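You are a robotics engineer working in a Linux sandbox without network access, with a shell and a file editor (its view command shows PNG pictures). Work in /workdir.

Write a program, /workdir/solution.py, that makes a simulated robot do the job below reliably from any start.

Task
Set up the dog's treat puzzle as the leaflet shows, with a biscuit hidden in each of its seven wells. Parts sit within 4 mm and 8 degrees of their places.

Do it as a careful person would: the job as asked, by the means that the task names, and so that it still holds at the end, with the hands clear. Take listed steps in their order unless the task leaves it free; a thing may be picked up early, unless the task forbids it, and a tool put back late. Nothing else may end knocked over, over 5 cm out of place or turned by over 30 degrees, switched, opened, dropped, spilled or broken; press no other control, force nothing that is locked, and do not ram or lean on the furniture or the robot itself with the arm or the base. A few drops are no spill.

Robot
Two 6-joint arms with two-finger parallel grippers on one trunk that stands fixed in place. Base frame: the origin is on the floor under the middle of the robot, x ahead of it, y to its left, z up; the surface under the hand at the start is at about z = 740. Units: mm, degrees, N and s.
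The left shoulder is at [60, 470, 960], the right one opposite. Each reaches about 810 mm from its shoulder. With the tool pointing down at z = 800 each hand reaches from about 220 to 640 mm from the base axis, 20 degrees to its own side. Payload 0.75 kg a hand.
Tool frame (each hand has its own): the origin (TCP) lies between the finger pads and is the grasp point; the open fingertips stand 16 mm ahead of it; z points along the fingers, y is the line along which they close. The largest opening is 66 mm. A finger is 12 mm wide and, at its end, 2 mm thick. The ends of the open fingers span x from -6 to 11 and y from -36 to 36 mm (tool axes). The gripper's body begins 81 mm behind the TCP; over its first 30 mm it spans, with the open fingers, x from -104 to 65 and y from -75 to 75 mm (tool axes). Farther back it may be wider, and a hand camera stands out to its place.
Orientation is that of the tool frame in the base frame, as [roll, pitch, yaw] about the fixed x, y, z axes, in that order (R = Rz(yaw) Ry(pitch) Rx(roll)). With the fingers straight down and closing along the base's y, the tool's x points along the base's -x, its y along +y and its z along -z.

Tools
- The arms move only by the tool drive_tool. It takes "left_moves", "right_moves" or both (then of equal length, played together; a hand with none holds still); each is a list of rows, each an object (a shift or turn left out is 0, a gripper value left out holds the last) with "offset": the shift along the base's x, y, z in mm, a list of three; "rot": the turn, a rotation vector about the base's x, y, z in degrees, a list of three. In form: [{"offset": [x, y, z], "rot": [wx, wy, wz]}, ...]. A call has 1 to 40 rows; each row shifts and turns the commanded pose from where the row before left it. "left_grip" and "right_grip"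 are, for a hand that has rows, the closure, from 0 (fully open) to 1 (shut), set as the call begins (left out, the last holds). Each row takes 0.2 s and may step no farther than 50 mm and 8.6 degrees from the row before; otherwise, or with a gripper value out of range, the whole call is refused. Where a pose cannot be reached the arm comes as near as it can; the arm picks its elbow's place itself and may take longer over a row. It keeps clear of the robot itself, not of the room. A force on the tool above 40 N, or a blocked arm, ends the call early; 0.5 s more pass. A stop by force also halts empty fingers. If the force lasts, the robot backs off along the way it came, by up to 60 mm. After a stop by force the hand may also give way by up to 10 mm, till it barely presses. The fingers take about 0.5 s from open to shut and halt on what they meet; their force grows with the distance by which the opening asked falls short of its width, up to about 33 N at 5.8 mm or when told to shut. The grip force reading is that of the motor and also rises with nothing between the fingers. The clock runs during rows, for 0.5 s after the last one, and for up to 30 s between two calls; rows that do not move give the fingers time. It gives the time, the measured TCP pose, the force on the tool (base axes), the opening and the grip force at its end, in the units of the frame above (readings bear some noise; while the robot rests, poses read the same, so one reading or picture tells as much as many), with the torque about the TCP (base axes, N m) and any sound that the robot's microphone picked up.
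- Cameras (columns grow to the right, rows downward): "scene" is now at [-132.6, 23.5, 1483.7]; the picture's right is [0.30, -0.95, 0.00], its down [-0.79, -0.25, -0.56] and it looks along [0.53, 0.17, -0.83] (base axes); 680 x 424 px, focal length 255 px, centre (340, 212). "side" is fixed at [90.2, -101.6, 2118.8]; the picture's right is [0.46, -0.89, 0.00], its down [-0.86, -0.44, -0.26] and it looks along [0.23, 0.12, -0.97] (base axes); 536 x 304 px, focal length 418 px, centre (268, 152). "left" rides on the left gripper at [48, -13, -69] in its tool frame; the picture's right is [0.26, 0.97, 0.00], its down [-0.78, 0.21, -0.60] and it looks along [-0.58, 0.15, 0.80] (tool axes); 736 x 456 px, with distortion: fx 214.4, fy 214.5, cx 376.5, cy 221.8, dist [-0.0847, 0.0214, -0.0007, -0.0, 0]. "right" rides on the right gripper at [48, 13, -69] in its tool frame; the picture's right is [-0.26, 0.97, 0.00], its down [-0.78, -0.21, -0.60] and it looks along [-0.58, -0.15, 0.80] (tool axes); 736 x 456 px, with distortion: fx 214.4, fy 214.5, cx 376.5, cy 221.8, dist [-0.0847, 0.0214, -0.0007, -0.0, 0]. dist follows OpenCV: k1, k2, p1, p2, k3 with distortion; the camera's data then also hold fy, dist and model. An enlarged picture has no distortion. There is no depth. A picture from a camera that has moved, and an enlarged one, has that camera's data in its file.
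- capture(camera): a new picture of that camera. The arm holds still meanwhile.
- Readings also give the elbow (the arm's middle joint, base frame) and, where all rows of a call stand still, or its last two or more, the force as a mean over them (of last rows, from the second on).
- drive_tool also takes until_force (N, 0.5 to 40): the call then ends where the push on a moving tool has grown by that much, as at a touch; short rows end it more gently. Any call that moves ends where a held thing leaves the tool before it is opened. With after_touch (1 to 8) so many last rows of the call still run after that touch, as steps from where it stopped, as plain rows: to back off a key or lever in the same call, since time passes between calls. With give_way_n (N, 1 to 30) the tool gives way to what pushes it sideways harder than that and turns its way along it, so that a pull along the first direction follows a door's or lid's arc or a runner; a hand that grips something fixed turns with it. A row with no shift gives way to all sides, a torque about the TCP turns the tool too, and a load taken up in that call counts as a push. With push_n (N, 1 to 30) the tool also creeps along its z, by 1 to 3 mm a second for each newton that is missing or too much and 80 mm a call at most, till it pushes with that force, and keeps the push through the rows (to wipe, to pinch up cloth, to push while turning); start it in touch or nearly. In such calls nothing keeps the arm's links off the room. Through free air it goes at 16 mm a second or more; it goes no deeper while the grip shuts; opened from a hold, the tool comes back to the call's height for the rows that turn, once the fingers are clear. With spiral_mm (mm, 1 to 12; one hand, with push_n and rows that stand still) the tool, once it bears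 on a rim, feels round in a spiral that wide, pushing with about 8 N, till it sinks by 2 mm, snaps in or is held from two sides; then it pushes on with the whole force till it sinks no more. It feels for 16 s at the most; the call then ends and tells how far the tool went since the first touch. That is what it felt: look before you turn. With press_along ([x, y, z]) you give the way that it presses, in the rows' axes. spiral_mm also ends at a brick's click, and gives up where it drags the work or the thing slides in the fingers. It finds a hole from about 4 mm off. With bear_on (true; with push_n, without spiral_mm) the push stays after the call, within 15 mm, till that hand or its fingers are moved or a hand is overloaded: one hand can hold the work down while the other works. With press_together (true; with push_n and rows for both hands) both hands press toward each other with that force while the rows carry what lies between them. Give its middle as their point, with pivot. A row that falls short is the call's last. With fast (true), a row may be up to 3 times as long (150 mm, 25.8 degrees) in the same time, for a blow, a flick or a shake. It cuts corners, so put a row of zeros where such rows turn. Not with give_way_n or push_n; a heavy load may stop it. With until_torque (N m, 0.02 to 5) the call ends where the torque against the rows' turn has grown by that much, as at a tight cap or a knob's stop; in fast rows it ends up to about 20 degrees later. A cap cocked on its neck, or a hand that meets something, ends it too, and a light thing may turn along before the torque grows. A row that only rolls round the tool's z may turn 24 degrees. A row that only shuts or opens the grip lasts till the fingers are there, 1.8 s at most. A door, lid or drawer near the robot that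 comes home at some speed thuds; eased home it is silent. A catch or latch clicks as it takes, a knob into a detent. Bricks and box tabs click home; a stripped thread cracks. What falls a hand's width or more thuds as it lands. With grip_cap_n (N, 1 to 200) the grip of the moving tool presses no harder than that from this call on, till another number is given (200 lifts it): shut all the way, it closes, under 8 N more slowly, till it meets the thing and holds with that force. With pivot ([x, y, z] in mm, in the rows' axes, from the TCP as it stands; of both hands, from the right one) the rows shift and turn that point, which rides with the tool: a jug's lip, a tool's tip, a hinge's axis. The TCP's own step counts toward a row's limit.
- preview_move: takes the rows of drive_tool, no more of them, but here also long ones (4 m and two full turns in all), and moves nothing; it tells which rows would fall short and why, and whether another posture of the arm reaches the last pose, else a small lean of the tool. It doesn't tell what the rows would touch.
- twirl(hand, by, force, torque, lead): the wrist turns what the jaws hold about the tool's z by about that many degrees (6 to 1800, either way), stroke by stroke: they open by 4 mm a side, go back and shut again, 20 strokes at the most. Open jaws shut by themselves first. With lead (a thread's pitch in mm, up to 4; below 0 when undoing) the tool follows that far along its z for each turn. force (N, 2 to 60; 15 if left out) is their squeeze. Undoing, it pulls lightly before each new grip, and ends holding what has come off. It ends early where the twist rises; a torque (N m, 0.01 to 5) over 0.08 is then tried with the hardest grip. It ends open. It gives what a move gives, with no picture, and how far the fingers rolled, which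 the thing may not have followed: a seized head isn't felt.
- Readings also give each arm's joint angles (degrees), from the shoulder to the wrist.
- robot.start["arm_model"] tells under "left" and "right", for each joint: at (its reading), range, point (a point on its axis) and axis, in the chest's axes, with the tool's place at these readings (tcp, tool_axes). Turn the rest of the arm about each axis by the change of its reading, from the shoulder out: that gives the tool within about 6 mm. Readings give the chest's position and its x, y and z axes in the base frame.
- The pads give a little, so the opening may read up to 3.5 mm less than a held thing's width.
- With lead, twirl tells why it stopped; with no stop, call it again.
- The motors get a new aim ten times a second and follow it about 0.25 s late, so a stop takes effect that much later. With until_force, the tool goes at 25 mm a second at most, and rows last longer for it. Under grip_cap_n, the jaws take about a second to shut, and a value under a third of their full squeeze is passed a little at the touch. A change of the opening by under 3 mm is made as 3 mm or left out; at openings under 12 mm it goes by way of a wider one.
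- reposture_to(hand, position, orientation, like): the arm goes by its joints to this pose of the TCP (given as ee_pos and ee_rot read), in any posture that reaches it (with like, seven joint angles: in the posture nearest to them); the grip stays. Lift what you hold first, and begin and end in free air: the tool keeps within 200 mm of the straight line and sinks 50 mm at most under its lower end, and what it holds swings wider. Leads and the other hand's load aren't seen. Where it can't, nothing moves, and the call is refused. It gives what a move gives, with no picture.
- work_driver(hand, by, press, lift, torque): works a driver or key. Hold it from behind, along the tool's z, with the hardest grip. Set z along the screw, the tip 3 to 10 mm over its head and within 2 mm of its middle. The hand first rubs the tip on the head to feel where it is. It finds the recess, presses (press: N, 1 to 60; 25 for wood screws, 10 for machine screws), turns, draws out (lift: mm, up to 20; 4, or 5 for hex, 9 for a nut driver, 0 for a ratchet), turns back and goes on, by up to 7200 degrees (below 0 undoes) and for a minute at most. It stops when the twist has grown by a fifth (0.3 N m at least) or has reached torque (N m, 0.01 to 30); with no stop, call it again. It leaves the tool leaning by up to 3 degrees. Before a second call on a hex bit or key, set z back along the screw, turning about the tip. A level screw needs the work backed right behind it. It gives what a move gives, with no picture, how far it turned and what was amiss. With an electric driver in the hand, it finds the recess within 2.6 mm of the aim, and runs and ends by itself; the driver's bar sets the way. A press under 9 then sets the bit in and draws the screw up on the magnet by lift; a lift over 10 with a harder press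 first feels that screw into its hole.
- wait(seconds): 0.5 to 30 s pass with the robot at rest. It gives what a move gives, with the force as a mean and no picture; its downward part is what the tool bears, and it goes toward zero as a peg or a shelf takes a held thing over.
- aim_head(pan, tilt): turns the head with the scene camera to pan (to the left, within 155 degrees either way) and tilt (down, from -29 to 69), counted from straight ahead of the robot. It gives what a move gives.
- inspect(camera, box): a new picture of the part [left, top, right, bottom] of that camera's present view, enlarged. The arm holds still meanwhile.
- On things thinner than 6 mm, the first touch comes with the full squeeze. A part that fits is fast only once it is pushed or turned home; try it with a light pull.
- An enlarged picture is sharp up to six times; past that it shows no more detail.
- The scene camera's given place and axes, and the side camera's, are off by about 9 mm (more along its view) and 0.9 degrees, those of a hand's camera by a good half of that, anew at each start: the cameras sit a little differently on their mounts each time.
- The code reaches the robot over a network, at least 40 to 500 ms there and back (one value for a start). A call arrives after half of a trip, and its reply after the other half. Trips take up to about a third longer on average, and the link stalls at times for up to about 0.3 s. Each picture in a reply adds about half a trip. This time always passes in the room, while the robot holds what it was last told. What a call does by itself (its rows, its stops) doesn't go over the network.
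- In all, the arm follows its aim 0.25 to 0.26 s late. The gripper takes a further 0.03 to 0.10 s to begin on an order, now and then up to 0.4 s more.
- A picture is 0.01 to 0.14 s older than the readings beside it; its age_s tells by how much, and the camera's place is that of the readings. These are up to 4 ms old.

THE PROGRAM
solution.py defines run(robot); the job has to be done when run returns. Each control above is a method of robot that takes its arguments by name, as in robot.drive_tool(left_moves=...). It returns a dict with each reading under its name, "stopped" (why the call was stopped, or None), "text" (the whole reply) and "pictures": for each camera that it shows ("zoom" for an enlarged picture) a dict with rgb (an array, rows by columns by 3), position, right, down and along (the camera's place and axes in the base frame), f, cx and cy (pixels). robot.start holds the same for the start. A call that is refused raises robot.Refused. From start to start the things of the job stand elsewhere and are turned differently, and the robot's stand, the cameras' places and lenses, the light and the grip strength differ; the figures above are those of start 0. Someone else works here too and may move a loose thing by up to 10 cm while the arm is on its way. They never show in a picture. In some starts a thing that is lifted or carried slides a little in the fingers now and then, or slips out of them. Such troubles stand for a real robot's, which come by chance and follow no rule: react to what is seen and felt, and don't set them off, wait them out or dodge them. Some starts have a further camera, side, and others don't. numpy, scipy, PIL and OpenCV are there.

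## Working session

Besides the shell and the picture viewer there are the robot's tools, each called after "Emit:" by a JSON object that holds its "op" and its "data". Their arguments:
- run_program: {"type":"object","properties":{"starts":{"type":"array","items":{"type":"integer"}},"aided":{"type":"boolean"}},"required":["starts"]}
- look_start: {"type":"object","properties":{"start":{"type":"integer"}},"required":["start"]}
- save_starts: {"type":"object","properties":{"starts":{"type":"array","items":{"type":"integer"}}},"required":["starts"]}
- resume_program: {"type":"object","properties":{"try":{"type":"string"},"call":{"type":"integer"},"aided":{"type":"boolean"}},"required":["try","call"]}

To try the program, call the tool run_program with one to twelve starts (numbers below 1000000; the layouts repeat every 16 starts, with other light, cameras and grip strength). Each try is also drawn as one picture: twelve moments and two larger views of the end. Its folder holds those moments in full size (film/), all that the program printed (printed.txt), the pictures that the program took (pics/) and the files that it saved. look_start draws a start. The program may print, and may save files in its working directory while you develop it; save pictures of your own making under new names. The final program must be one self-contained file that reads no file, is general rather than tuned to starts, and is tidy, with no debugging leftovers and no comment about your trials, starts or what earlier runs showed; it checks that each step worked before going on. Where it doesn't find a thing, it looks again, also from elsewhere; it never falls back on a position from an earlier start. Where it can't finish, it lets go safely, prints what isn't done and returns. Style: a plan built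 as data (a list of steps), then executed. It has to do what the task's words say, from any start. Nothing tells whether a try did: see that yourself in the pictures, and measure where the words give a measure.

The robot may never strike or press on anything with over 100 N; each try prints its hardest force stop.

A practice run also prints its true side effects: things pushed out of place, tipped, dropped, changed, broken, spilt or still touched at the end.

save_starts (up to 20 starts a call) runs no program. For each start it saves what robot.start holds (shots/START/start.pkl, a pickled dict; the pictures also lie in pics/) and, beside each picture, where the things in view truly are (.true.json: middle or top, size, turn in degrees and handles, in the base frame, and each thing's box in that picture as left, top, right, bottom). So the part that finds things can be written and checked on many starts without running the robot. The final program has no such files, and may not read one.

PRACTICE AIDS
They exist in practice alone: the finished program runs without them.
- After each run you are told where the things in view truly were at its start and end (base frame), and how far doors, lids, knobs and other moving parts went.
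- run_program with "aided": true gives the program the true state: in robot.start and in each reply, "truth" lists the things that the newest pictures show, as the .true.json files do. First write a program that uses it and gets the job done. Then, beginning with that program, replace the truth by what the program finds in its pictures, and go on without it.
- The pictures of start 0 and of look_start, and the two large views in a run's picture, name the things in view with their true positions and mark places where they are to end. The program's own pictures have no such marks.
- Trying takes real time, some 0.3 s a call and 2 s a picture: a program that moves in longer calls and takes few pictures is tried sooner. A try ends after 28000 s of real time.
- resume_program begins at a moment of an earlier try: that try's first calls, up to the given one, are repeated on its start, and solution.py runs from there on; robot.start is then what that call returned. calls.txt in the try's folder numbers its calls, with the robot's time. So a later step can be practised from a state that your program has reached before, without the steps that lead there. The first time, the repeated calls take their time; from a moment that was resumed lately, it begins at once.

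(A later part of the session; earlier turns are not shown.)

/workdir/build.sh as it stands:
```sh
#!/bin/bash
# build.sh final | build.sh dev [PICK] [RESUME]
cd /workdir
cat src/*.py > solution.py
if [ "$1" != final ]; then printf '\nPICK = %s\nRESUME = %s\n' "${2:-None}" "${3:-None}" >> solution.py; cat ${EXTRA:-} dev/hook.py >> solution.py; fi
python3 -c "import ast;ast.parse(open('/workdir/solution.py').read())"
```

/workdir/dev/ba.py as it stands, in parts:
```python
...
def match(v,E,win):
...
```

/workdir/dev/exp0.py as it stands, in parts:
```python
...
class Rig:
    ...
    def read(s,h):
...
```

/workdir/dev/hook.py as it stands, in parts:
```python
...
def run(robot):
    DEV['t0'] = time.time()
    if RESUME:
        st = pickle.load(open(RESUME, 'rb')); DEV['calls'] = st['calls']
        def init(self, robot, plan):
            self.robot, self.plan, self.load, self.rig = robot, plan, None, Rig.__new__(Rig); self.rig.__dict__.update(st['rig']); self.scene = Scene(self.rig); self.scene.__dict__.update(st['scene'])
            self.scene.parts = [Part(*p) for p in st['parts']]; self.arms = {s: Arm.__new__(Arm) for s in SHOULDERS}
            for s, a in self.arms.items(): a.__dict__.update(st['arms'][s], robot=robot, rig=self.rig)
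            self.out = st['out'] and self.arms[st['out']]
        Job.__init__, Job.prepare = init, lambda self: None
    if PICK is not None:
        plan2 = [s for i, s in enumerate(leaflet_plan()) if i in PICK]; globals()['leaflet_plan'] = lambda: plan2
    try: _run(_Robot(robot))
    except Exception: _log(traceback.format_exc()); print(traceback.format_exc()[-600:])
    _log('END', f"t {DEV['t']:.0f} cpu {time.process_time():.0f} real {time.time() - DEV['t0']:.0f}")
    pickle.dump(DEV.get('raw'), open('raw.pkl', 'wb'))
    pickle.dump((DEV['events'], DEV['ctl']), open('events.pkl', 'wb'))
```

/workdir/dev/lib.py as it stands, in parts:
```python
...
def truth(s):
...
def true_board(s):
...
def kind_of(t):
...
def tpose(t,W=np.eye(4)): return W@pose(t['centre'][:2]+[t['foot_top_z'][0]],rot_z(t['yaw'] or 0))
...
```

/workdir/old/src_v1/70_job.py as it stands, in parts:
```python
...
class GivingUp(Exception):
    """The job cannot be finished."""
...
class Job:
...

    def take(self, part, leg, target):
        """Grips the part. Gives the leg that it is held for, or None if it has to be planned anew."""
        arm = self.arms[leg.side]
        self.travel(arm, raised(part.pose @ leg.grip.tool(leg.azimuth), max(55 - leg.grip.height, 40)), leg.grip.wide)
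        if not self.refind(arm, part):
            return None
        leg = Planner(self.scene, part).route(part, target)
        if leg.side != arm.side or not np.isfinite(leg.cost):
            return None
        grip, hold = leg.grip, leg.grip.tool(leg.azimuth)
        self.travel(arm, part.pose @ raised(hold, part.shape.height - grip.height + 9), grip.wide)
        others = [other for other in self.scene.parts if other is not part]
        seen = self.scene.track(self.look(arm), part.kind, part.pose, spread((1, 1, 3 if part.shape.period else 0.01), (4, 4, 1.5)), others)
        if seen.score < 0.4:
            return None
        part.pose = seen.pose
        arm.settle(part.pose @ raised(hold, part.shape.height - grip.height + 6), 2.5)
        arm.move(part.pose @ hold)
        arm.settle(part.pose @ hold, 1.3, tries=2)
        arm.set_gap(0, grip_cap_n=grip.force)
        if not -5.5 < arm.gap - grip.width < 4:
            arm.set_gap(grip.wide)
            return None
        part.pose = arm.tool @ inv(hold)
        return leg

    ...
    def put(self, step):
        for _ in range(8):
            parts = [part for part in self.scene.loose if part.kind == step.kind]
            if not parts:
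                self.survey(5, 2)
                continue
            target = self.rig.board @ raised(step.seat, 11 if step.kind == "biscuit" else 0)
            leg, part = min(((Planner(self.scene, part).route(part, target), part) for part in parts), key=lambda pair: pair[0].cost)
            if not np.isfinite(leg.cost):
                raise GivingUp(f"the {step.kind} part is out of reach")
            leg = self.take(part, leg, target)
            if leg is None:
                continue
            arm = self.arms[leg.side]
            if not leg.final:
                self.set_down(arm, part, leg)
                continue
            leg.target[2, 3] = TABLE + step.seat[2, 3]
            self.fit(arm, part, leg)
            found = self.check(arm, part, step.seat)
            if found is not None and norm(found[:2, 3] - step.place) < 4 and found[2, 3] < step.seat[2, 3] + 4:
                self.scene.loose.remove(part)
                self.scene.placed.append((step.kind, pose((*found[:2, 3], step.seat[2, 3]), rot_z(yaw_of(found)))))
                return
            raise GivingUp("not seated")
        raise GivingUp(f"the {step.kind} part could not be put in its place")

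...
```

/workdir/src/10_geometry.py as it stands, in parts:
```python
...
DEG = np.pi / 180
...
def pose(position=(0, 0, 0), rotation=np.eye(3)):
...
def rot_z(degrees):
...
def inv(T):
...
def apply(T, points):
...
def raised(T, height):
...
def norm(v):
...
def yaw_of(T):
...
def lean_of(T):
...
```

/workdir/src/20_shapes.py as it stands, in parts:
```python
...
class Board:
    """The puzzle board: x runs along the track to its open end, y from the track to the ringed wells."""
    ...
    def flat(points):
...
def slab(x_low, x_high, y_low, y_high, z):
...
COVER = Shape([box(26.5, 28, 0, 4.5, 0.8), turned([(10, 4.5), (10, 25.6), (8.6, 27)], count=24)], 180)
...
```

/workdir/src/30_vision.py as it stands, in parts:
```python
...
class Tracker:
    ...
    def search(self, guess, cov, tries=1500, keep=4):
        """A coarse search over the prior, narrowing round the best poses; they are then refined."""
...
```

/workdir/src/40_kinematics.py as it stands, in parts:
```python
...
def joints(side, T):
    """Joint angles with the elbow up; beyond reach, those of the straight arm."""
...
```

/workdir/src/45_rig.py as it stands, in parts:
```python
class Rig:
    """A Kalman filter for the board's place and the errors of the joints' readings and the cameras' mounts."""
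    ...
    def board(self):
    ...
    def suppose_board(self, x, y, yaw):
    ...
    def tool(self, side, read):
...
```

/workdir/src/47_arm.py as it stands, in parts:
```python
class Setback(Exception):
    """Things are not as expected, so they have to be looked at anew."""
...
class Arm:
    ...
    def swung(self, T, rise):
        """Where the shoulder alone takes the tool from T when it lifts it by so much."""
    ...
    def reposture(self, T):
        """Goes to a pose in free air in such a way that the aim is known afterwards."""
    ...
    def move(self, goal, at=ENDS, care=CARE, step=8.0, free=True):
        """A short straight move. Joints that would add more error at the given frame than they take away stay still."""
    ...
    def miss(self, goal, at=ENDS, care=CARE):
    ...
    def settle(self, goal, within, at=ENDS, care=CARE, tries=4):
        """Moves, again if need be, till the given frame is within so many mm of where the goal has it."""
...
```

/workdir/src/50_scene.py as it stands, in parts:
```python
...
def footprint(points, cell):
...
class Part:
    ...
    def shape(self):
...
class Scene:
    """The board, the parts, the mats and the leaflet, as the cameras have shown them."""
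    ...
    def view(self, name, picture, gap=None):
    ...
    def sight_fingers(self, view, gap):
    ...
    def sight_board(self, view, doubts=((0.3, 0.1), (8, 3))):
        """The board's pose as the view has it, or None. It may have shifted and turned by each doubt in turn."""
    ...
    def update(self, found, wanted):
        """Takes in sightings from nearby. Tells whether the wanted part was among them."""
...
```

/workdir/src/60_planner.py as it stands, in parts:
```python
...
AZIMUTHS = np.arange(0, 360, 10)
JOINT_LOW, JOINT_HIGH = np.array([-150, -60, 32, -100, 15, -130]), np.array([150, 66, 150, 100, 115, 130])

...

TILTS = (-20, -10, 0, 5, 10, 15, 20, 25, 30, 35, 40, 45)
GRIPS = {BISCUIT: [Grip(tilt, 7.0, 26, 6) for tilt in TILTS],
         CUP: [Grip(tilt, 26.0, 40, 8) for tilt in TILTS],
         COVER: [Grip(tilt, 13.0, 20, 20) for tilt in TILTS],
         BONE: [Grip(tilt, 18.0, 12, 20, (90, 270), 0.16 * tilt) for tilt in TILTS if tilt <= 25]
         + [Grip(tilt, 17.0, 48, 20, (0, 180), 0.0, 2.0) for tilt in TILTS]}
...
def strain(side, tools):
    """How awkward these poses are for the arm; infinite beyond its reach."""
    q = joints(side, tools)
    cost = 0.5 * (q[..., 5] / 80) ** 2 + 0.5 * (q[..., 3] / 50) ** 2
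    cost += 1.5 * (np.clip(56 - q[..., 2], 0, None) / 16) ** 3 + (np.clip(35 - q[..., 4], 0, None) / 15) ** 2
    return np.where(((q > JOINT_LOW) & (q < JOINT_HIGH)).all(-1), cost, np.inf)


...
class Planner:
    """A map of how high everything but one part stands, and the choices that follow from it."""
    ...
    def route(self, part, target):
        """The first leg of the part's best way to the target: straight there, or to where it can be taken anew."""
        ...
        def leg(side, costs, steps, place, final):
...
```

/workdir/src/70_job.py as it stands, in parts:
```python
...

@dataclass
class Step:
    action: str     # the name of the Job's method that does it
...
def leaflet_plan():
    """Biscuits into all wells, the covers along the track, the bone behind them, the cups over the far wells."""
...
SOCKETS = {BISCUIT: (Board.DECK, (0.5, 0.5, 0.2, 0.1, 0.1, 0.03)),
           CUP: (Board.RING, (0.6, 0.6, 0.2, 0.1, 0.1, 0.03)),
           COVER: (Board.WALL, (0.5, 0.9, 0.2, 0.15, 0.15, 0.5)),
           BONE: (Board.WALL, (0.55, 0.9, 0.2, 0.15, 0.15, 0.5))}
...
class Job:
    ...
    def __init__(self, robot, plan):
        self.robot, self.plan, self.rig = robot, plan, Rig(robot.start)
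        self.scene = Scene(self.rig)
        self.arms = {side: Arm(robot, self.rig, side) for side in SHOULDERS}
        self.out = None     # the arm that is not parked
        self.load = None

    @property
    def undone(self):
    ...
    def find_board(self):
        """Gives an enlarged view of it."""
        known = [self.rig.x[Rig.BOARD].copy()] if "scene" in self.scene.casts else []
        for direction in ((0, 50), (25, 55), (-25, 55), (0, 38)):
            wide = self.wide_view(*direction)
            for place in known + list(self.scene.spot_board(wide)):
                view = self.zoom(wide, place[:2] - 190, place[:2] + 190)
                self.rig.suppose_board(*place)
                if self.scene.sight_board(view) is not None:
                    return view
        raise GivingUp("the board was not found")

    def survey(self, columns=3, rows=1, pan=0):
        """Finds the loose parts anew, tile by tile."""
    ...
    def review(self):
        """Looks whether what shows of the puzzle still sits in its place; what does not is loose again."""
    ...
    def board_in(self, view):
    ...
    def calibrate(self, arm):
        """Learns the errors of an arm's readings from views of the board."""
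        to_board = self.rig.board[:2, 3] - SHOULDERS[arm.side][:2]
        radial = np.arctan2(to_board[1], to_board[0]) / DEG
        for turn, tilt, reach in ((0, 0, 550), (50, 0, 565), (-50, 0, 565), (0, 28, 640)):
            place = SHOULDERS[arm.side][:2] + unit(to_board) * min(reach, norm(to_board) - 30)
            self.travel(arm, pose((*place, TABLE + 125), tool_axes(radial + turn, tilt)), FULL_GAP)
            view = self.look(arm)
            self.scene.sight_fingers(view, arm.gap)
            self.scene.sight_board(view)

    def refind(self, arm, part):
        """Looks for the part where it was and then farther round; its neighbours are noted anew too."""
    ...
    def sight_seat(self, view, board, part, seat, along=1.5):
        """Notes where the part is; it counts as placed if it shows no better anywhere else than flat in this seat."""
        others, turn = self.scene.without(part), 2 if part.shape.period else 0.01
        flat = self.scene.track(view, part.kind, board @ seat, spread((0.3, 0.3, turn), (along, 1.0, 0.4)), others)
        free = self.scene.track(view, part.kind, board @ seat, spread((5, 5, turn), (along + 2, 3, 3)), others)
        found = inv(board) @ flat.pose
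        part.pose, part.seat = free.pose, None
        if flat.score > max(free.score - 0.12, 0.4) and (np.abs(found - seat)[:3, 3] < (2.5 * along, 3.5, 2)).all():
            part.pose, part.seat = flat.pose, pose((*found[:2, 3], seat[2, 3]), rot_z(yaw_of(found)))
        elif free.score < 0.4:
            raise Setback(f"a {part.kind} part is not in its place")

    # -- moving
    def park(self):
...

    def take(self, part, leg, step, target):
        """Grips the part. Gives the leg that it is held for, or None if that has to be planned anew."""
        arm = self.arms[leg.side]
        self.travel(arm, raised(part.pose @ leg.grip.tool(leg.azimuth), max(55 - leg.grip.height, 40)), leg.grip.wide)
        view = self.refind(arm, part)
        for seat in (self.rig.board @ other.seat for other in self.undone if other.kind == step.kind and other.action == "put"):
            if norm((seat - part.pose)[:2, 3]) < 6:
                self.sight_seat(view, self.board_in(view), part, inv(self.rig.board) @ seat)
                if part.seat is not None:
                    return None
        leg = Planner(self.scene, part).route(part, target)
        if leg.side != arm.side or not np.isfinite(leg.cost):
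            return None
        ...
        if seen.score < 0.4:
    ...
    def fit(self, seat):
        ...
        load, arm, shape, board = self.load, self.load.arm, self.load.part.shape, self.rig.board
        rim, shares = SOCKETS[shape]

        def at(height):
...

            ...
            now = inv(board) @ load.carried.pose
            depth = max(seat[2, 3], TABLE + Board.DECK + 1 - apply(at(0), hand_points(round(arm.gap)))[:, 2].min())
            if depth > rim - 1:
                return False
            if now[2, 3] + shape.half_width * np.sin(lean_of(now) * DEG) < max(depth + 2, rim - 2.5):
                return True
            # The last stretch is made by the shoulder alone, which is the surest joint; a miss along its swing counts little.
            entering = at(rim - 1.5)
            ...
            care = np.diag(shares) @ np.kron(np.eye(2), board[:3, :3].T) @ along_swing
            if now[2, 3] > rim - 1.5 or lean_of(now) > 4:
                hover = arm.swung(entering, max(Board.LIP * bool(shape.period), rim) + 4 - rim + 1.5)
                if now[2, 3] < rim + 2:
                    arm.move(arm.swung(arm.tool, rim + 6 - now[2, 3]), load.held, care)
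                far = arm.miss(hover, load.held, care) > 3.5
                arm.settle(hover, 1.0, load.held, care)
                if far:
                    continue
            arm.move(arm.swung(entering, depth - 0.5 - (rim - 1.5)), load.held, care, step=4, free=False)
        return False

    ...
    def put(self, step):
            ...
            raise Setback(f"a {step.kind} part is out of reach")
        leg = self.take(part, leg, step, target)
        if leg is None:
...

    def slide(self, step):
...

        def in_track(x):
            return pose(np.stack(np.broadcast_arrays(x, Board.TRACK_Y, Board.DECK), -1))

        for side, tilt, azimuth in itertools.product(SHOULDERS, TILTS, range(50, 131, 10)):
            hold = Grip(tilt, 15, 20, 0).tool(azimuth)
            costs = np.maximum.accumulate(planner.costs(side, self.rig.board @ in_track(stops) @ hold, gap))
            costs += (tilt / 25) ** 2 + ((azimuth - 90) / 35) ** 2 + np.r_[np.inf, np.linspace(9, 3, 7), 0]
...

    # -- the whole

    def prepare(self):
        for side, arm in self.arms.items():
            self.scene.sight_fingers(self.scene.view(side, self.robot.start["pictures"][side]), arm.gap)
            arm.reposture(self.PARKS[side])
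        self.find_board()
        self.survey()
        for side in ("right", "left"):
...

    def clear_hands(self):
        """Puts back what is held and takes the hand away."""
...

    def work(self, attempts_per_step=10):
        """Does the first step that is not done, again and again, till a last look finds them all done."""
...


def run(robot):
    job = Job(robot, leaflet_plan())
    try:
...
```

```bash
cd /workdir && python3 - <<'E'
p='/workdir/src/70_job.py'; s=open(p).read()
def rep(a,b):
    global s
    assert s.count(a)==1,(s.count(a),a); s=s.replace(a,b)
rep('''        self.out = None     # the arm that is not parked
''','''        self.out = None     # the arm that is not parked
        self.uncalibrated = list(self.arms.values())
''')
rep('''        radial = np.arctan2(to_board[1], to_board[0]) / DEG
''','''        radial, sightings = np.arctan2(to_board[1], to_board[0]) / DEG, 0
''')
rep('''            self.scene.sight_board(view)

''','''            sightings += self.scene.sight_board(view) is not None
        if sightings < 2:
            raise Setback("the board is not where it was")

''')
rep('''        found = inv(board) @ flat.pose
        part.pose, part.seat = free.pose, None
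        if flat.score > max(free.score - 0.12, 0.4) and (np.abs(found - seat)[:3, 3] < (2.5 * along, 3.5, 2)).all():
            part.pose, part.seat = flat.pose, pose((*found[:2, 3], seat[2, 3]), rot_z(yaw_of(found)))
        elif free.score < 0.4:
            raise Setback(f"a {part.kind} part is not in its place")
''','''        best = flat if flat.score > free.score - 0.12 else free
        if best.score < 0.4:
            part.seat = None
            raise Setback(f"a {part.kind} part is not in its place")
        found = inv(board) @ best.pose
        seated = (np.abs(found - seat)[:3, 3] < (2.5 * along, 3.5, 2.5)).all() and lean_of(found) < 5
        part.pose, part.seat = best.pose, pose((*found[:2, 3], seat[2, 3]), rot_z(yaw_of(found))) if seated else None

    def sight_if_seated(self, view, part):
        """A part that was taken for loose may sit in a seat of its kind already."""
        x, y = apply(inv(self.rig.board), part.pose[:3, 3])[:2]
        seats = [step.seat for step in self.undone if step.kind == part.kind]
        for seat in [in_track(np.clip(x, -82, 82))] if part.shape is COVER else seats:
            if norm(seat[:2, 3] - (x, y)) < 8:
                self.sight_seat(view, self.board_in(view), part, seat, 2.5 if part.shape is COVER else 1.5)
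''')
rep('''        view = self.refind(arm, part)
        for seat in (self.rig.board @ other.seat for other in self.undone if other.kind == step.kind and other.action == "put"):
            if norm((seat - part.pose)[:2, 3]) < 6:
                self.sight_seat(view, self.board_in(view), part, inv(self.rig.board) @ seat)
                if part.seat is not None:
                    return None
''','''        self.sight_if_seated(self.refind(arm, part), part)
        if part.seat is not None:
            return None
''')
rep("def take(self, part, leg, step, target):","def take(self, part, leg, target):")
rep("self.take(part, leg, step, target)","self.take(part, leg, target)")
rep('''
        def in_track(x):
            return pose(np.stack(np.broadcast_arrays(x, Board.TRACK_Y, Board.DECK), -1))

''','')
rep('''@dataclass
class Load:''','''def in_track(x):
    return pose(np.stack(np.broadcast_arrays(x, Board.TRACK_Y, Board.DECK), -1))


@dataclass
class Load:''')
rep('''            if depth > rim - 1:
                return False
            if now[2, 3] + shape.half_width * np.sin(lean_of(now) * DEG) < max(depth + 2, rim - 2.5):
                return True
''','''            if now[2, 3] + shape.half_width * np.sin(lean_of(now) * DEG) < rim - 2 and norm((now - seat)[:2, 3] * shares[:2]) < 2.2:
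                return True
            if depth > rim - 2.5:
                return False
''')
a=s.index("    # -- the whole"); b=s.index("    def clear_hands")
s=s[:a]+'''    # -- the whole

    def prepare(self):
        for side, arm in self.arms.items():
            self.scene.sight_fingers(self.scene.view(side, self.robot.start["pictures"][side]), arm.gap)
            arm.reposture(self.PARKS[side])

'''+s[b:]
a=s.index("    def work(self"); b=s.index("def run(robot)")
s=s[:a]+'''    def take_stock(self):
        self.clear_hands()
        self.find_board()
        self.survey()
        while self.uncalibrated:
            self.calibrate(self.uncalibrated[0])
            self.uncalibrated.pop(0)

    def work(self, attempts_per_step=10):
        """Does the first step that is not done, again and again. After a setback everything is looked at anew."""
        attempts, in_doubt, reviewed = Counter(), True, False
        while self.undone or not reviewed or self.out is not None:
            task = str(self.undone[0]) if self.undone else "finish"
            attempts[task] += 1
            if attempts[task] > attempts_per_step:
                raise GivingUp(f"no way was found to {task}")
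            try:
                if in_doubt:
                    self.take_stock()
                    in_doubt = False
                if self.undone:
                    getattr(self, self.undone[0].action)(self.undone[0])
                elif not reviewed:
                    self.review()
                    reviewed = True
                else:
                    self.park()
            except (Setback, self.robot.Refused) as setback:
                print(f"Setback: {setback}")
                in_doubt = True


'''+s[b:]
open(p,'w').write(s)
p='/workdir/dev/hook.py'; s=open(p).read()
rep("self.out = st['out'] and self.arms[st['out']]","self.out, self.uncalibrated = st['out'] and self.arms[st['out']], []")
rep("        Job.__init__, Job.prepare = init, lambda self: None\n","""        Job.__init__, Job.prepare = init, lambda self: None
        stock = Job.take_stock
        def first(self): Job.take_stock = stock
        Job.take_stock = first
""")
open(p,'w').write(s)
E
cat > dev/summ.py <<'E'
import sys,re
for d in sys.argv[1:]:
    L=open(d+'/dev.txt').read().split('\n'); out=[]; last=None
    for l in L:
        m=re.match(r"\[(\d+)\] (STEP (\d+) (\w+) (\w+)|END)",l)
        if m:
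            if last and last[2]==m[3]: last[3]+=1; continue
            if last: out.append(f"{last[1]}{int(m[1])-last[0]}"+(f"x{last[3]}" if last[3]>1 else ''))
            last=[int(m[1]),('>' if m[4]=='slide' else (m[5] or '')[:2]),m[3],1]
    print(d.split('/')[-1],' '.join(out),*[l for l in L if 'END' in l][-1:])
    for l in L:
        if re.search(r"SETBACK|NOT SEEN|TOOK None|Traceback|Error|NOTE|False \d|SEAT \w+ None|REVIEW \['|thud",l): print('    ',l[:150])
E
cat > dev/plantest.py <<'E'
from lib import *
log,ctl,st=pickle.load(open(f'runs/006_start14/log.pkl','rb'))
for s in map(int,sys.argv[1:]):
    rig=Rig(st); sc=Scene(rig); B=true_board(s); rig.suppose_board(B[0,3],B[1,3],yaw_of(B)); sc.front=250
    for y in (250,-280): sc.mats|=footprint(slab(310,570,y-90,y+90,0),2)
    sc.parts=[Part(kind_of(t),tpose(t)) for t in truth(s) if 'mat' not in t['name'] and kind_of(t)!='board']; out=[]; t0=time.time()
    for step in leaflet_plan():
        if step.action=='slide': p.pose=rig.board@step.seat; continue
        k=step.kind; T=rig.board@raised(step.seat,11*(k=='biscuit'))
        for n in range(4):
            c=[(Planner(sc,p).route(p,T),p) for p in sc.loose if p.kind==k]; leg,p=min(c,key=lambda c:c[0].cost)
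            if leg.cost>4: out.append(f"{k[:3]}{p.pose[:2,3].round()}:{leg.side[0]}t{leg.grip.tilt}{'e' if leg.grip.width==48 else ''} {leg.cost:.1f}"+('' if leg.final else f'>{leg.target[:2,3].round()}'))
            p.pose=leg.target
            if leg.final: p.seat=step.seat; p.pose=rig.board@p.seat; break
    print(s,round(time.time()-t0),' | '.join(out))
E
python3 dev/plantest.py 4 0 1 2 & python3 dev/plantest.py 3 5 6 7; wait
```

```text
4 11 bis[ 648. -286.]:rt40 6.2 | bis[ 408. -163.]:rt25 4.5 | blu[725. 202.]:lt45 7.6>[324. -28.]
0 8 
1 8 bis[ 548. -520.]:rt25 4.1 | gre[699. 220.]:lt30 4.5>[296. -86.]
2 10 bis[ 558. -169.]:rt25 4.0
3 12 bis[ 747. -461.]:rt30 5.1
5 14 bis[ 452. -180.]:rt0 4.1>[336.  -2.] | bis[ 592. -189.]:rt10 4.8>[348. -34.]
6 10 bis[ 534. -476.]:rt25 4.5
7 8 
```

```bash
cd /workdir && ./build.sh dev "(0,5,7,8,13,14)"
```

```text
(no output)
```

Emit:
{"op": "run_program", "data": {"starts": [4], "aided": true}}

```text
start 4: the program ran to its end; ended at 286 s after 141 calls; force stops 0; side effects: none; picture: runs/012_start4/film.png
truly, at the start (base frame, mm): dog puzzle board middle [561.0, -120.0, 759.0], turned -91.0 degrees; round dog biscuit middle [456.0, -577.0, 747.0], turned 113.0 degrees; round dog biscuit middle [631.0, -626.0, 747.0], turned -8.0 degrees; round dog biscuit middle [446.0, -357.0, 754.0], turned -34.0 degrees; round dog biscuit middle [408.0, -163.0, 747.0], turned -165.0 degrees; round dog biscuit middle [502.0, -380.0, 754.0], turned 90.0 degrees; round dog biscuit middle [648.0, -286.0, 754.0], turned 116.0 degrees; round dog biscuit middle [474.0, -488.0, 752.0], turned 84.0 degrees; blue sliding cover middle [725.0, 202.0, 753.0], turned 13.0 degrees; red sliding cover middle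 [587.0, 82.0, 760.0], turned -3.0 degrees; yellow sliding cover middle [421.0, 98.0, 760.0], turned 29.0 degrees; bone stop block middle [540.0, 195.0, 761.0], turned -90.0 degrees; green hiding cup middle [624.0, 310.0, 762.0], turned 159.0 degrees; orange hiding cup middle [479.0, 321.0, 762.0], turned 21.0 degrees; orange hiding cup middle [385.0, -350.0, 762.0], turned 89.0 degrees; green hiding cup middle [655.0, -458.0, 769.0], turned -61.0 degrees
truly, at the end (base frame, mm): dog puzzle board middle [561.0, -120.0, 759.0], turned -91.0 degrees; round dog biscuit middle [456.0, -577.0, 747.0], turned 113.0 degrees; round dog biscuit middle [606.0, -152.0, 757.0], turned 41.0 degrees; round dog biscuit middle [446.0, -357.0, 754.0], turned -34.0 degrees; round dog biscuit middle [408.0, -163.0, 747.0], turned -165.0 degrees; round dog biscuit middle [502.0, -380.0, 754.0], turned 90.0 degrees; round dog biscuit middle [648.0, -286.0, 754.0], turned 116.0 degrees; blue sliding cover middle [725.0, 202.0, 753.0], turned 13.0 degrees; red sliding cover middle [587.0, 82.0, 760.0], turned -3.0 degrees; yellow sliding cover middle [421.0, 98.0, 760.0], turned 29.0 degrees; bone stop block middle [540.0, 195.0, 761.0], turned -90.0 degrees; green hiding cup middle [624.0, 310.0, 762.0], turned 159.0 degrees; orange hiding cup middle [479.0, 321.0, 762.0], turned 21.0 degrees; orange hiding cup middle [385.0, -350.0, 762.0], turned 89.0 degrees; green hiding cup middle [655.0, -458.0, 769.0], turned -61.0 degrees; biscuit mat middle [540.0, -380.0, 743.0], turned -90.0 degrees
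Setback: a blue part is out of reach
Setback: a blue part is out of reach
Setback: a blue part is out of reach
Setback: a blue part is out of reach
Setback: a blue part is out of reach
Setback: a blue part is out of reach
Setback: a blue part is out of reach
Setback: a blue part is out of reach
Setback: a blue part is out of reach
Setback: a blue part is out of reach
Stopped: no way was found to put blue to (80.3, -43.0). Not done: put blue to (80.3, -43.0); slide blue to (-81.0, -43.0); put bone to (80.3, -43.0); put green to (-96.0, 46.0)
```

```bash
cd /workdir && python3 dev/summ.py runs/012_start4 | head -3; awk '/STEP 1 /,/SETBACK/' runs/012_start4/dev.txt | cut -c1-170 | head -30; ls runs/012_start4/*.pkl | tr '\n' ' '; cat > dev/state.py <<'E'
from lib import *
def load_state(path):
    st=pickle.load(open(path,'rb')); rig=Rig.__new__(Rig); rig.__dict__.update(st['rig']); sc=Scene(rig); sc.__dict__.update(st['scene']); sc.parts=[Part(*p) for p in st['parts']]
    return rig,sc
E
cd /workdir && python3 - <<'E'
import sys; sys.path.insert(0,'dev')
from state import *
f=sorted(glob.glob('runs/012_start4/state*.pkl'),key=lambda f:int(f.split('state')[1][:-4]))
for g in f[2:5]:
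    rig,sc=load_state(g); p=[p for p in sc.parts if p.kind=='blue'][0]; print(g,p.pose[:3,3],lean_of(p.pose),rig.x[:3],rig.x[3:9])
    for grip in GRIPS[COVER][-3:]:
        q=joints('left',p.pose@grip.tool(AZIMUTHS)); k=q[:,2].argmax(); print(grip.tilt,q[k])
E
```

```text
012_start4 bi21 bi18 bl75x10 [141] END t 279 cpu 100 real 317
     [66] SETBACK a blue part is out of reach
     [77] SETBACK a blue part is out of reach
[48] STEP 1 put biscuit to (32.0, 46.0) t 130 cpu 21 real 108
[48] TAKE biscuit 0.75 at [496.5  84.8   0.1] lean 0.0 yaw -88.7 right tilt 20 cost 2.6 final True
[49]   follow right [ 633.4 -623.6  811.6] -> [ 0.   2.6  1.9  0.1 -0.6  0.3] q [-15.  44.  72.   3.  43.  -7.]
[50]   found biscuit 0.68 at [504.2  77.5  -0.7] lean 0.0 yaw -88.7 true [504.7  78.8  -0.5] tilt 0
[51]   follow right [ 625.9 -630.8  779.7] -> [ 0.6  0.4  1.9  0.1 -0.1  0.3] q [-15.  47.  73.  -2.  39.   7.]
[52]   track biscuit 0.77 at [504.4  77.6  -0.9] lean 0.4 yaw -88.7 true [504.7  78.8  -0.5] tilt 0
[53]   move right [ -0.5  -0.8 -19.    0.3   0.2  -0.3] -> [-0.5  0.2 -0.5 -0.  -0.   0.1] F [-0.5  0.6  2.4]
[54]   gap 0 -> 25.2 force 4.0 moved [-0.4 -1.1 -1.1]
[54] TOOK ('right', 20, 340, 2.6, True)
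[55]   follow right [ 610.6 -156.5  813.5] -> [-0.2  1.   0.7 -0.   0.1  0.2] q [30. 52. 56. -0. 49.  2.]
[56]   board 0.77/514 off [ 0.   0.1 -0.  -0.5 -0.   0.3] rest [ 0.   0.1 -0.  -0.3 -0.   0.2]
[56]   track biscuit 0.91 at [27.4 52.4 51.7] lean 1.2 yaw -39.8 true [28.1 51.5 53.5] tilt 2
[57]   move right [ -4.8  -3.1 -20.4  -0.4   0.6  -0.2] -> [-0.3  1.  -2.9 -0.4  0.8  0.7] F [-2.9 -2.2  1.9]
[58]   board 0.71/345 off [-0.1 -0.1  0.  -0.2  0.1  0.1] rest [-0.1 -0.1  0.  -0.1  0.   0.1]
[58]   track biscuit 0.68 at [30.3 46.6 28.6] lean 0.2 yaw -39.4 true [31.2 45.6 30.6] tilt 0
[59]   move right [ 1.   0.6  4.5  0.2 -0.4 -0. ] -> [ 0.  -0.4  3.8  0.  -0.2  0.1] F [11.   7.6 -3.3]
[60]   move right [-0.3 -1.1 -5.8  0.1  0.3 -0.7] -> [ 2.  -0.9 -0.3  0.  -0.2 -0.1] F [-7.8 -5.1  2.3]
[61]   move right [-2.   0.9  0.3 -0.   0.2  0.1] -> [ 0.3  0.6 -0.4 -0.  -0.1 -0.1] F [-7.3 -5.   1.3]
[62]   move right [-2.4 -1.8 -8.7 -0.4  0.8  0.1] -> [ 0.8  1.1  1.8 -0.1 -0.3  0.4] F [-2.6 -2.4  2.6]
[63]   board 0.74/299 off [-0.1 -0.2 -0.   0.1 -0.   0.1] rest [-0.1 -0.2 -0.   0.1 -0.   0.1]
[63]   track biscuit 0.73 at [31.5 44.9 23.9] lean 2.0 yaw -39.6 true [32.2 45.6 25.6] tilt 0
[63] FIT biscuit True 9
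[64]   gap 33 -> 33.2 force 0.1 moved [-0.2  0.1 -0.5]
[65]   follow right [ 604.7 -158.5  818.4] -> [-1.9 -0.6 -2.6  0.1  0.2 -0. ] q [30. 51. 57. -0. 50.  2.]
[66]   board 0.80/483 off [-0.1  0.1  0.  -0.3 -0.1  0.3] rest [-0.1  0.1  0.  -0.2 -0.1  0.3]
[66]   track biscuit 0.59 at [31.4 45.   9.9] lean 0.1 yaw -40.0 true [31.2 45.6  9.6] tilt 0
[66]   track biscuit 0.72 at [31.3 45.4 11. ] lean 3.3 yaw -40.0 true [31.2 45.6  9.6] tilt 0
[66] SEAT biscuit [31.5 45.5]
[66] STEP 2 put blue to (80.3, -43.0) t 173 cpu 27 real 150
[66] SETBACK a blue part is out of reach
runs/012_start4/events.pkl runs/012_start4/raw.pkl runs/012_start4/state101.pkl runs/012_start4/state109.pkl runs/012_start4/state117.pkl runs/012_start4/state125.pkl runs/012_start4/state133.pkl runs/012_start4/state141.pkl runs/012_start4/state27.pkl runs/012_start4/state48.pkl runs/012_start4/state66.pkl runs/012_start4/state77.pkl runs/012_start4/state85.pkl runs/012_start4/state93.pkl runs/012_start4/state66.pkl [727.8  205.4  739.86] 3.9853683150765726 [ 562.09 -125.16  -91.3 ] [-0.44  0.72 -0.4  -1.98  0.46 -8.43]
35 [ -28.2    80.68   11.31   25.61  113.1  -124.86]
40 [-21.96  70.88  32.91   2.16  39.75  -6.62]
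45 [-22.12  66.51  44.14   4.09  27.96  -8.55]
runs/012_start4/state77.pkl [730.18 196.59 738.16] 1.26745262724128 [ 561.92 -125.23  -91.2 ] [-0.45  0.73 -0.4  -2.12  0.38 -8.43]
35 [-28.18  81.06  11.31  23.94  62.88 -46.73]
40 [-23.01  70.81  34.43   4.89  36.09  -8.41]
45 [-23.15  66.97  44.72   8.02  24.76 -11.59]
runs/012_start4/state85.pkl [730.21 196.59 738.1 ] 1.3284140511101514 [ 561.93 -125.23  -91.2 ] [-0.45  0.73 -0.4  -2.19  0.33 -8.43]
35 [-28.16  81.05  11.31  23.89  62.93 -46.71]
40 [-23.    70.89  34.26   4.83  36.23  -8.39]
45 [-23.14  67.02  44.61   7.94  24.87 -11.54]
```

```bash
cd /workdir && python3 - <<'E'
import pickle
st=pickle.load(open('shots/4/start.pkl','rb')); m=st['arm_model']['left']
print([j['range'] for j in (m['joints'] if 'joints' in m else [])] or m)
def edit(p,*pairs):
    s=open(p).read()
    for a,b in pairs:
        assert s.count(a)==1,(s.count(a),a); s=s.replace(a,b)
    open(p,'w').write(s)
edit('src/60_planner.py',("np.array([150, 66, 150, 100, 115, 130])","np.array([150, 70, 150, 100, 115, 130])"),
 ("35, 40, 45)","35, 40, 45, 50)"),
 ("    return np.where(((q > JOINT_LOW)","    cost += (np.clip(q[..., 1] - 63, 0, None) / 4) ** 2\n    return np.where(((q > JOINT_LOW)"))
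edit('src/70_job.py',
 ("TABLE + Board.DECK + 1 - apply(at(0)","TABLE + Board.DECK - apply(at(0)"),
 ("""            if now[2, 3] > rim - 1.5 or lean_of(now) > 4:
                hover = arm.swung(entering, max(Board.LIP * bool(shape.period), rim) + 4 - rim + 1.5)
                if now[2, 3] < rim + 2:
                    arm.move(arm.swung(arm.tool, rim + 6 - now[2, 3]), load.held, care)
                far = arm.miss(hover, load.held, care) > 3.5
                arm.settle(hover, 1.0, load.held, care)
                if far:
                    continue
            arm.move(arm.swung(entering, depth - 0.5 - (rim - 1.5)), load.held, care, step=4, free=False)
""","""            hover = arm.swung(entering, 9.5 if shape.period else 7)
            if dipped and (now[2, 3] > rim - 1.5 or lean_of(now) > 4):
                arm.move(arm.swung(arm.tool, rim + 5 - now[2, 3]), load.held, care)
                dipped = False
            if not dipped:
                far = arm.miss(hover, load.held, care) > 3.5
                arm.settle(hover, 1.0, load.held, care)
                if far:
                    continue
            arm.move(arm.swung(entering, depth - 0.5 - (rim - 1.5)), load.held, care, step=4, free=False)
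            dipped = True
"""),
 ("        rim, shares = SOCKETS[shape]\n","        (rim, shares), dipped = SOCKETS[shape], False\n"))
E
cat > dev/edit.py <<'E'
def edit(p,*pairs):
    p='/workdir/'+p; s=open(p).read()
    for a,b in pairs:
        assert s.count(a)==1,(s.count(a),a); s=s.replace(a,b)
    open(p,'w').write(s)
E
./build.sh dev
```

```text
{'at': [54.3, 28.49, 0.01, 55.77, -0.07, 96.55, 54.23], 'range': [[-175.0, 175.0], [-104.0, 70.0], [0.0, 0.0], [2.0, 178.0], [-175.0, 175.0], [-105.0, 126.0], [-175.0, 175.0]], 'point': [[60.0, 470.0, -48.1], [60.0, 470.0, 0.0], [60.0, 470.0, 0.0], [174.1, 311.3, 235.3], [290.2, 149.7, 255.3], [348.3, 68.9, 265.3], [347.5, 70.2, 160.5]], 'axis': [[0.0, 0.0, -1.0], [0.8121, 0.5836, 0.0], [0.0, 0.0, 0.0], [0.8121, 0.5836, 0.0], [-0.5806, 0.808, -0.1], [0.812, 0.5837, 0.0012], [0.0073, -0.0122, 0.9999]], 'slides': [False, False, False, False, False, False, False], 'tcp': [346.9, 71.3, 65.5], 'tool_axes': [[-1.0, 0.0002, 0.0065], [0.0003, 0.9999, 0.0122], [-0.0065, 0.0122, -0.9999]]}
```

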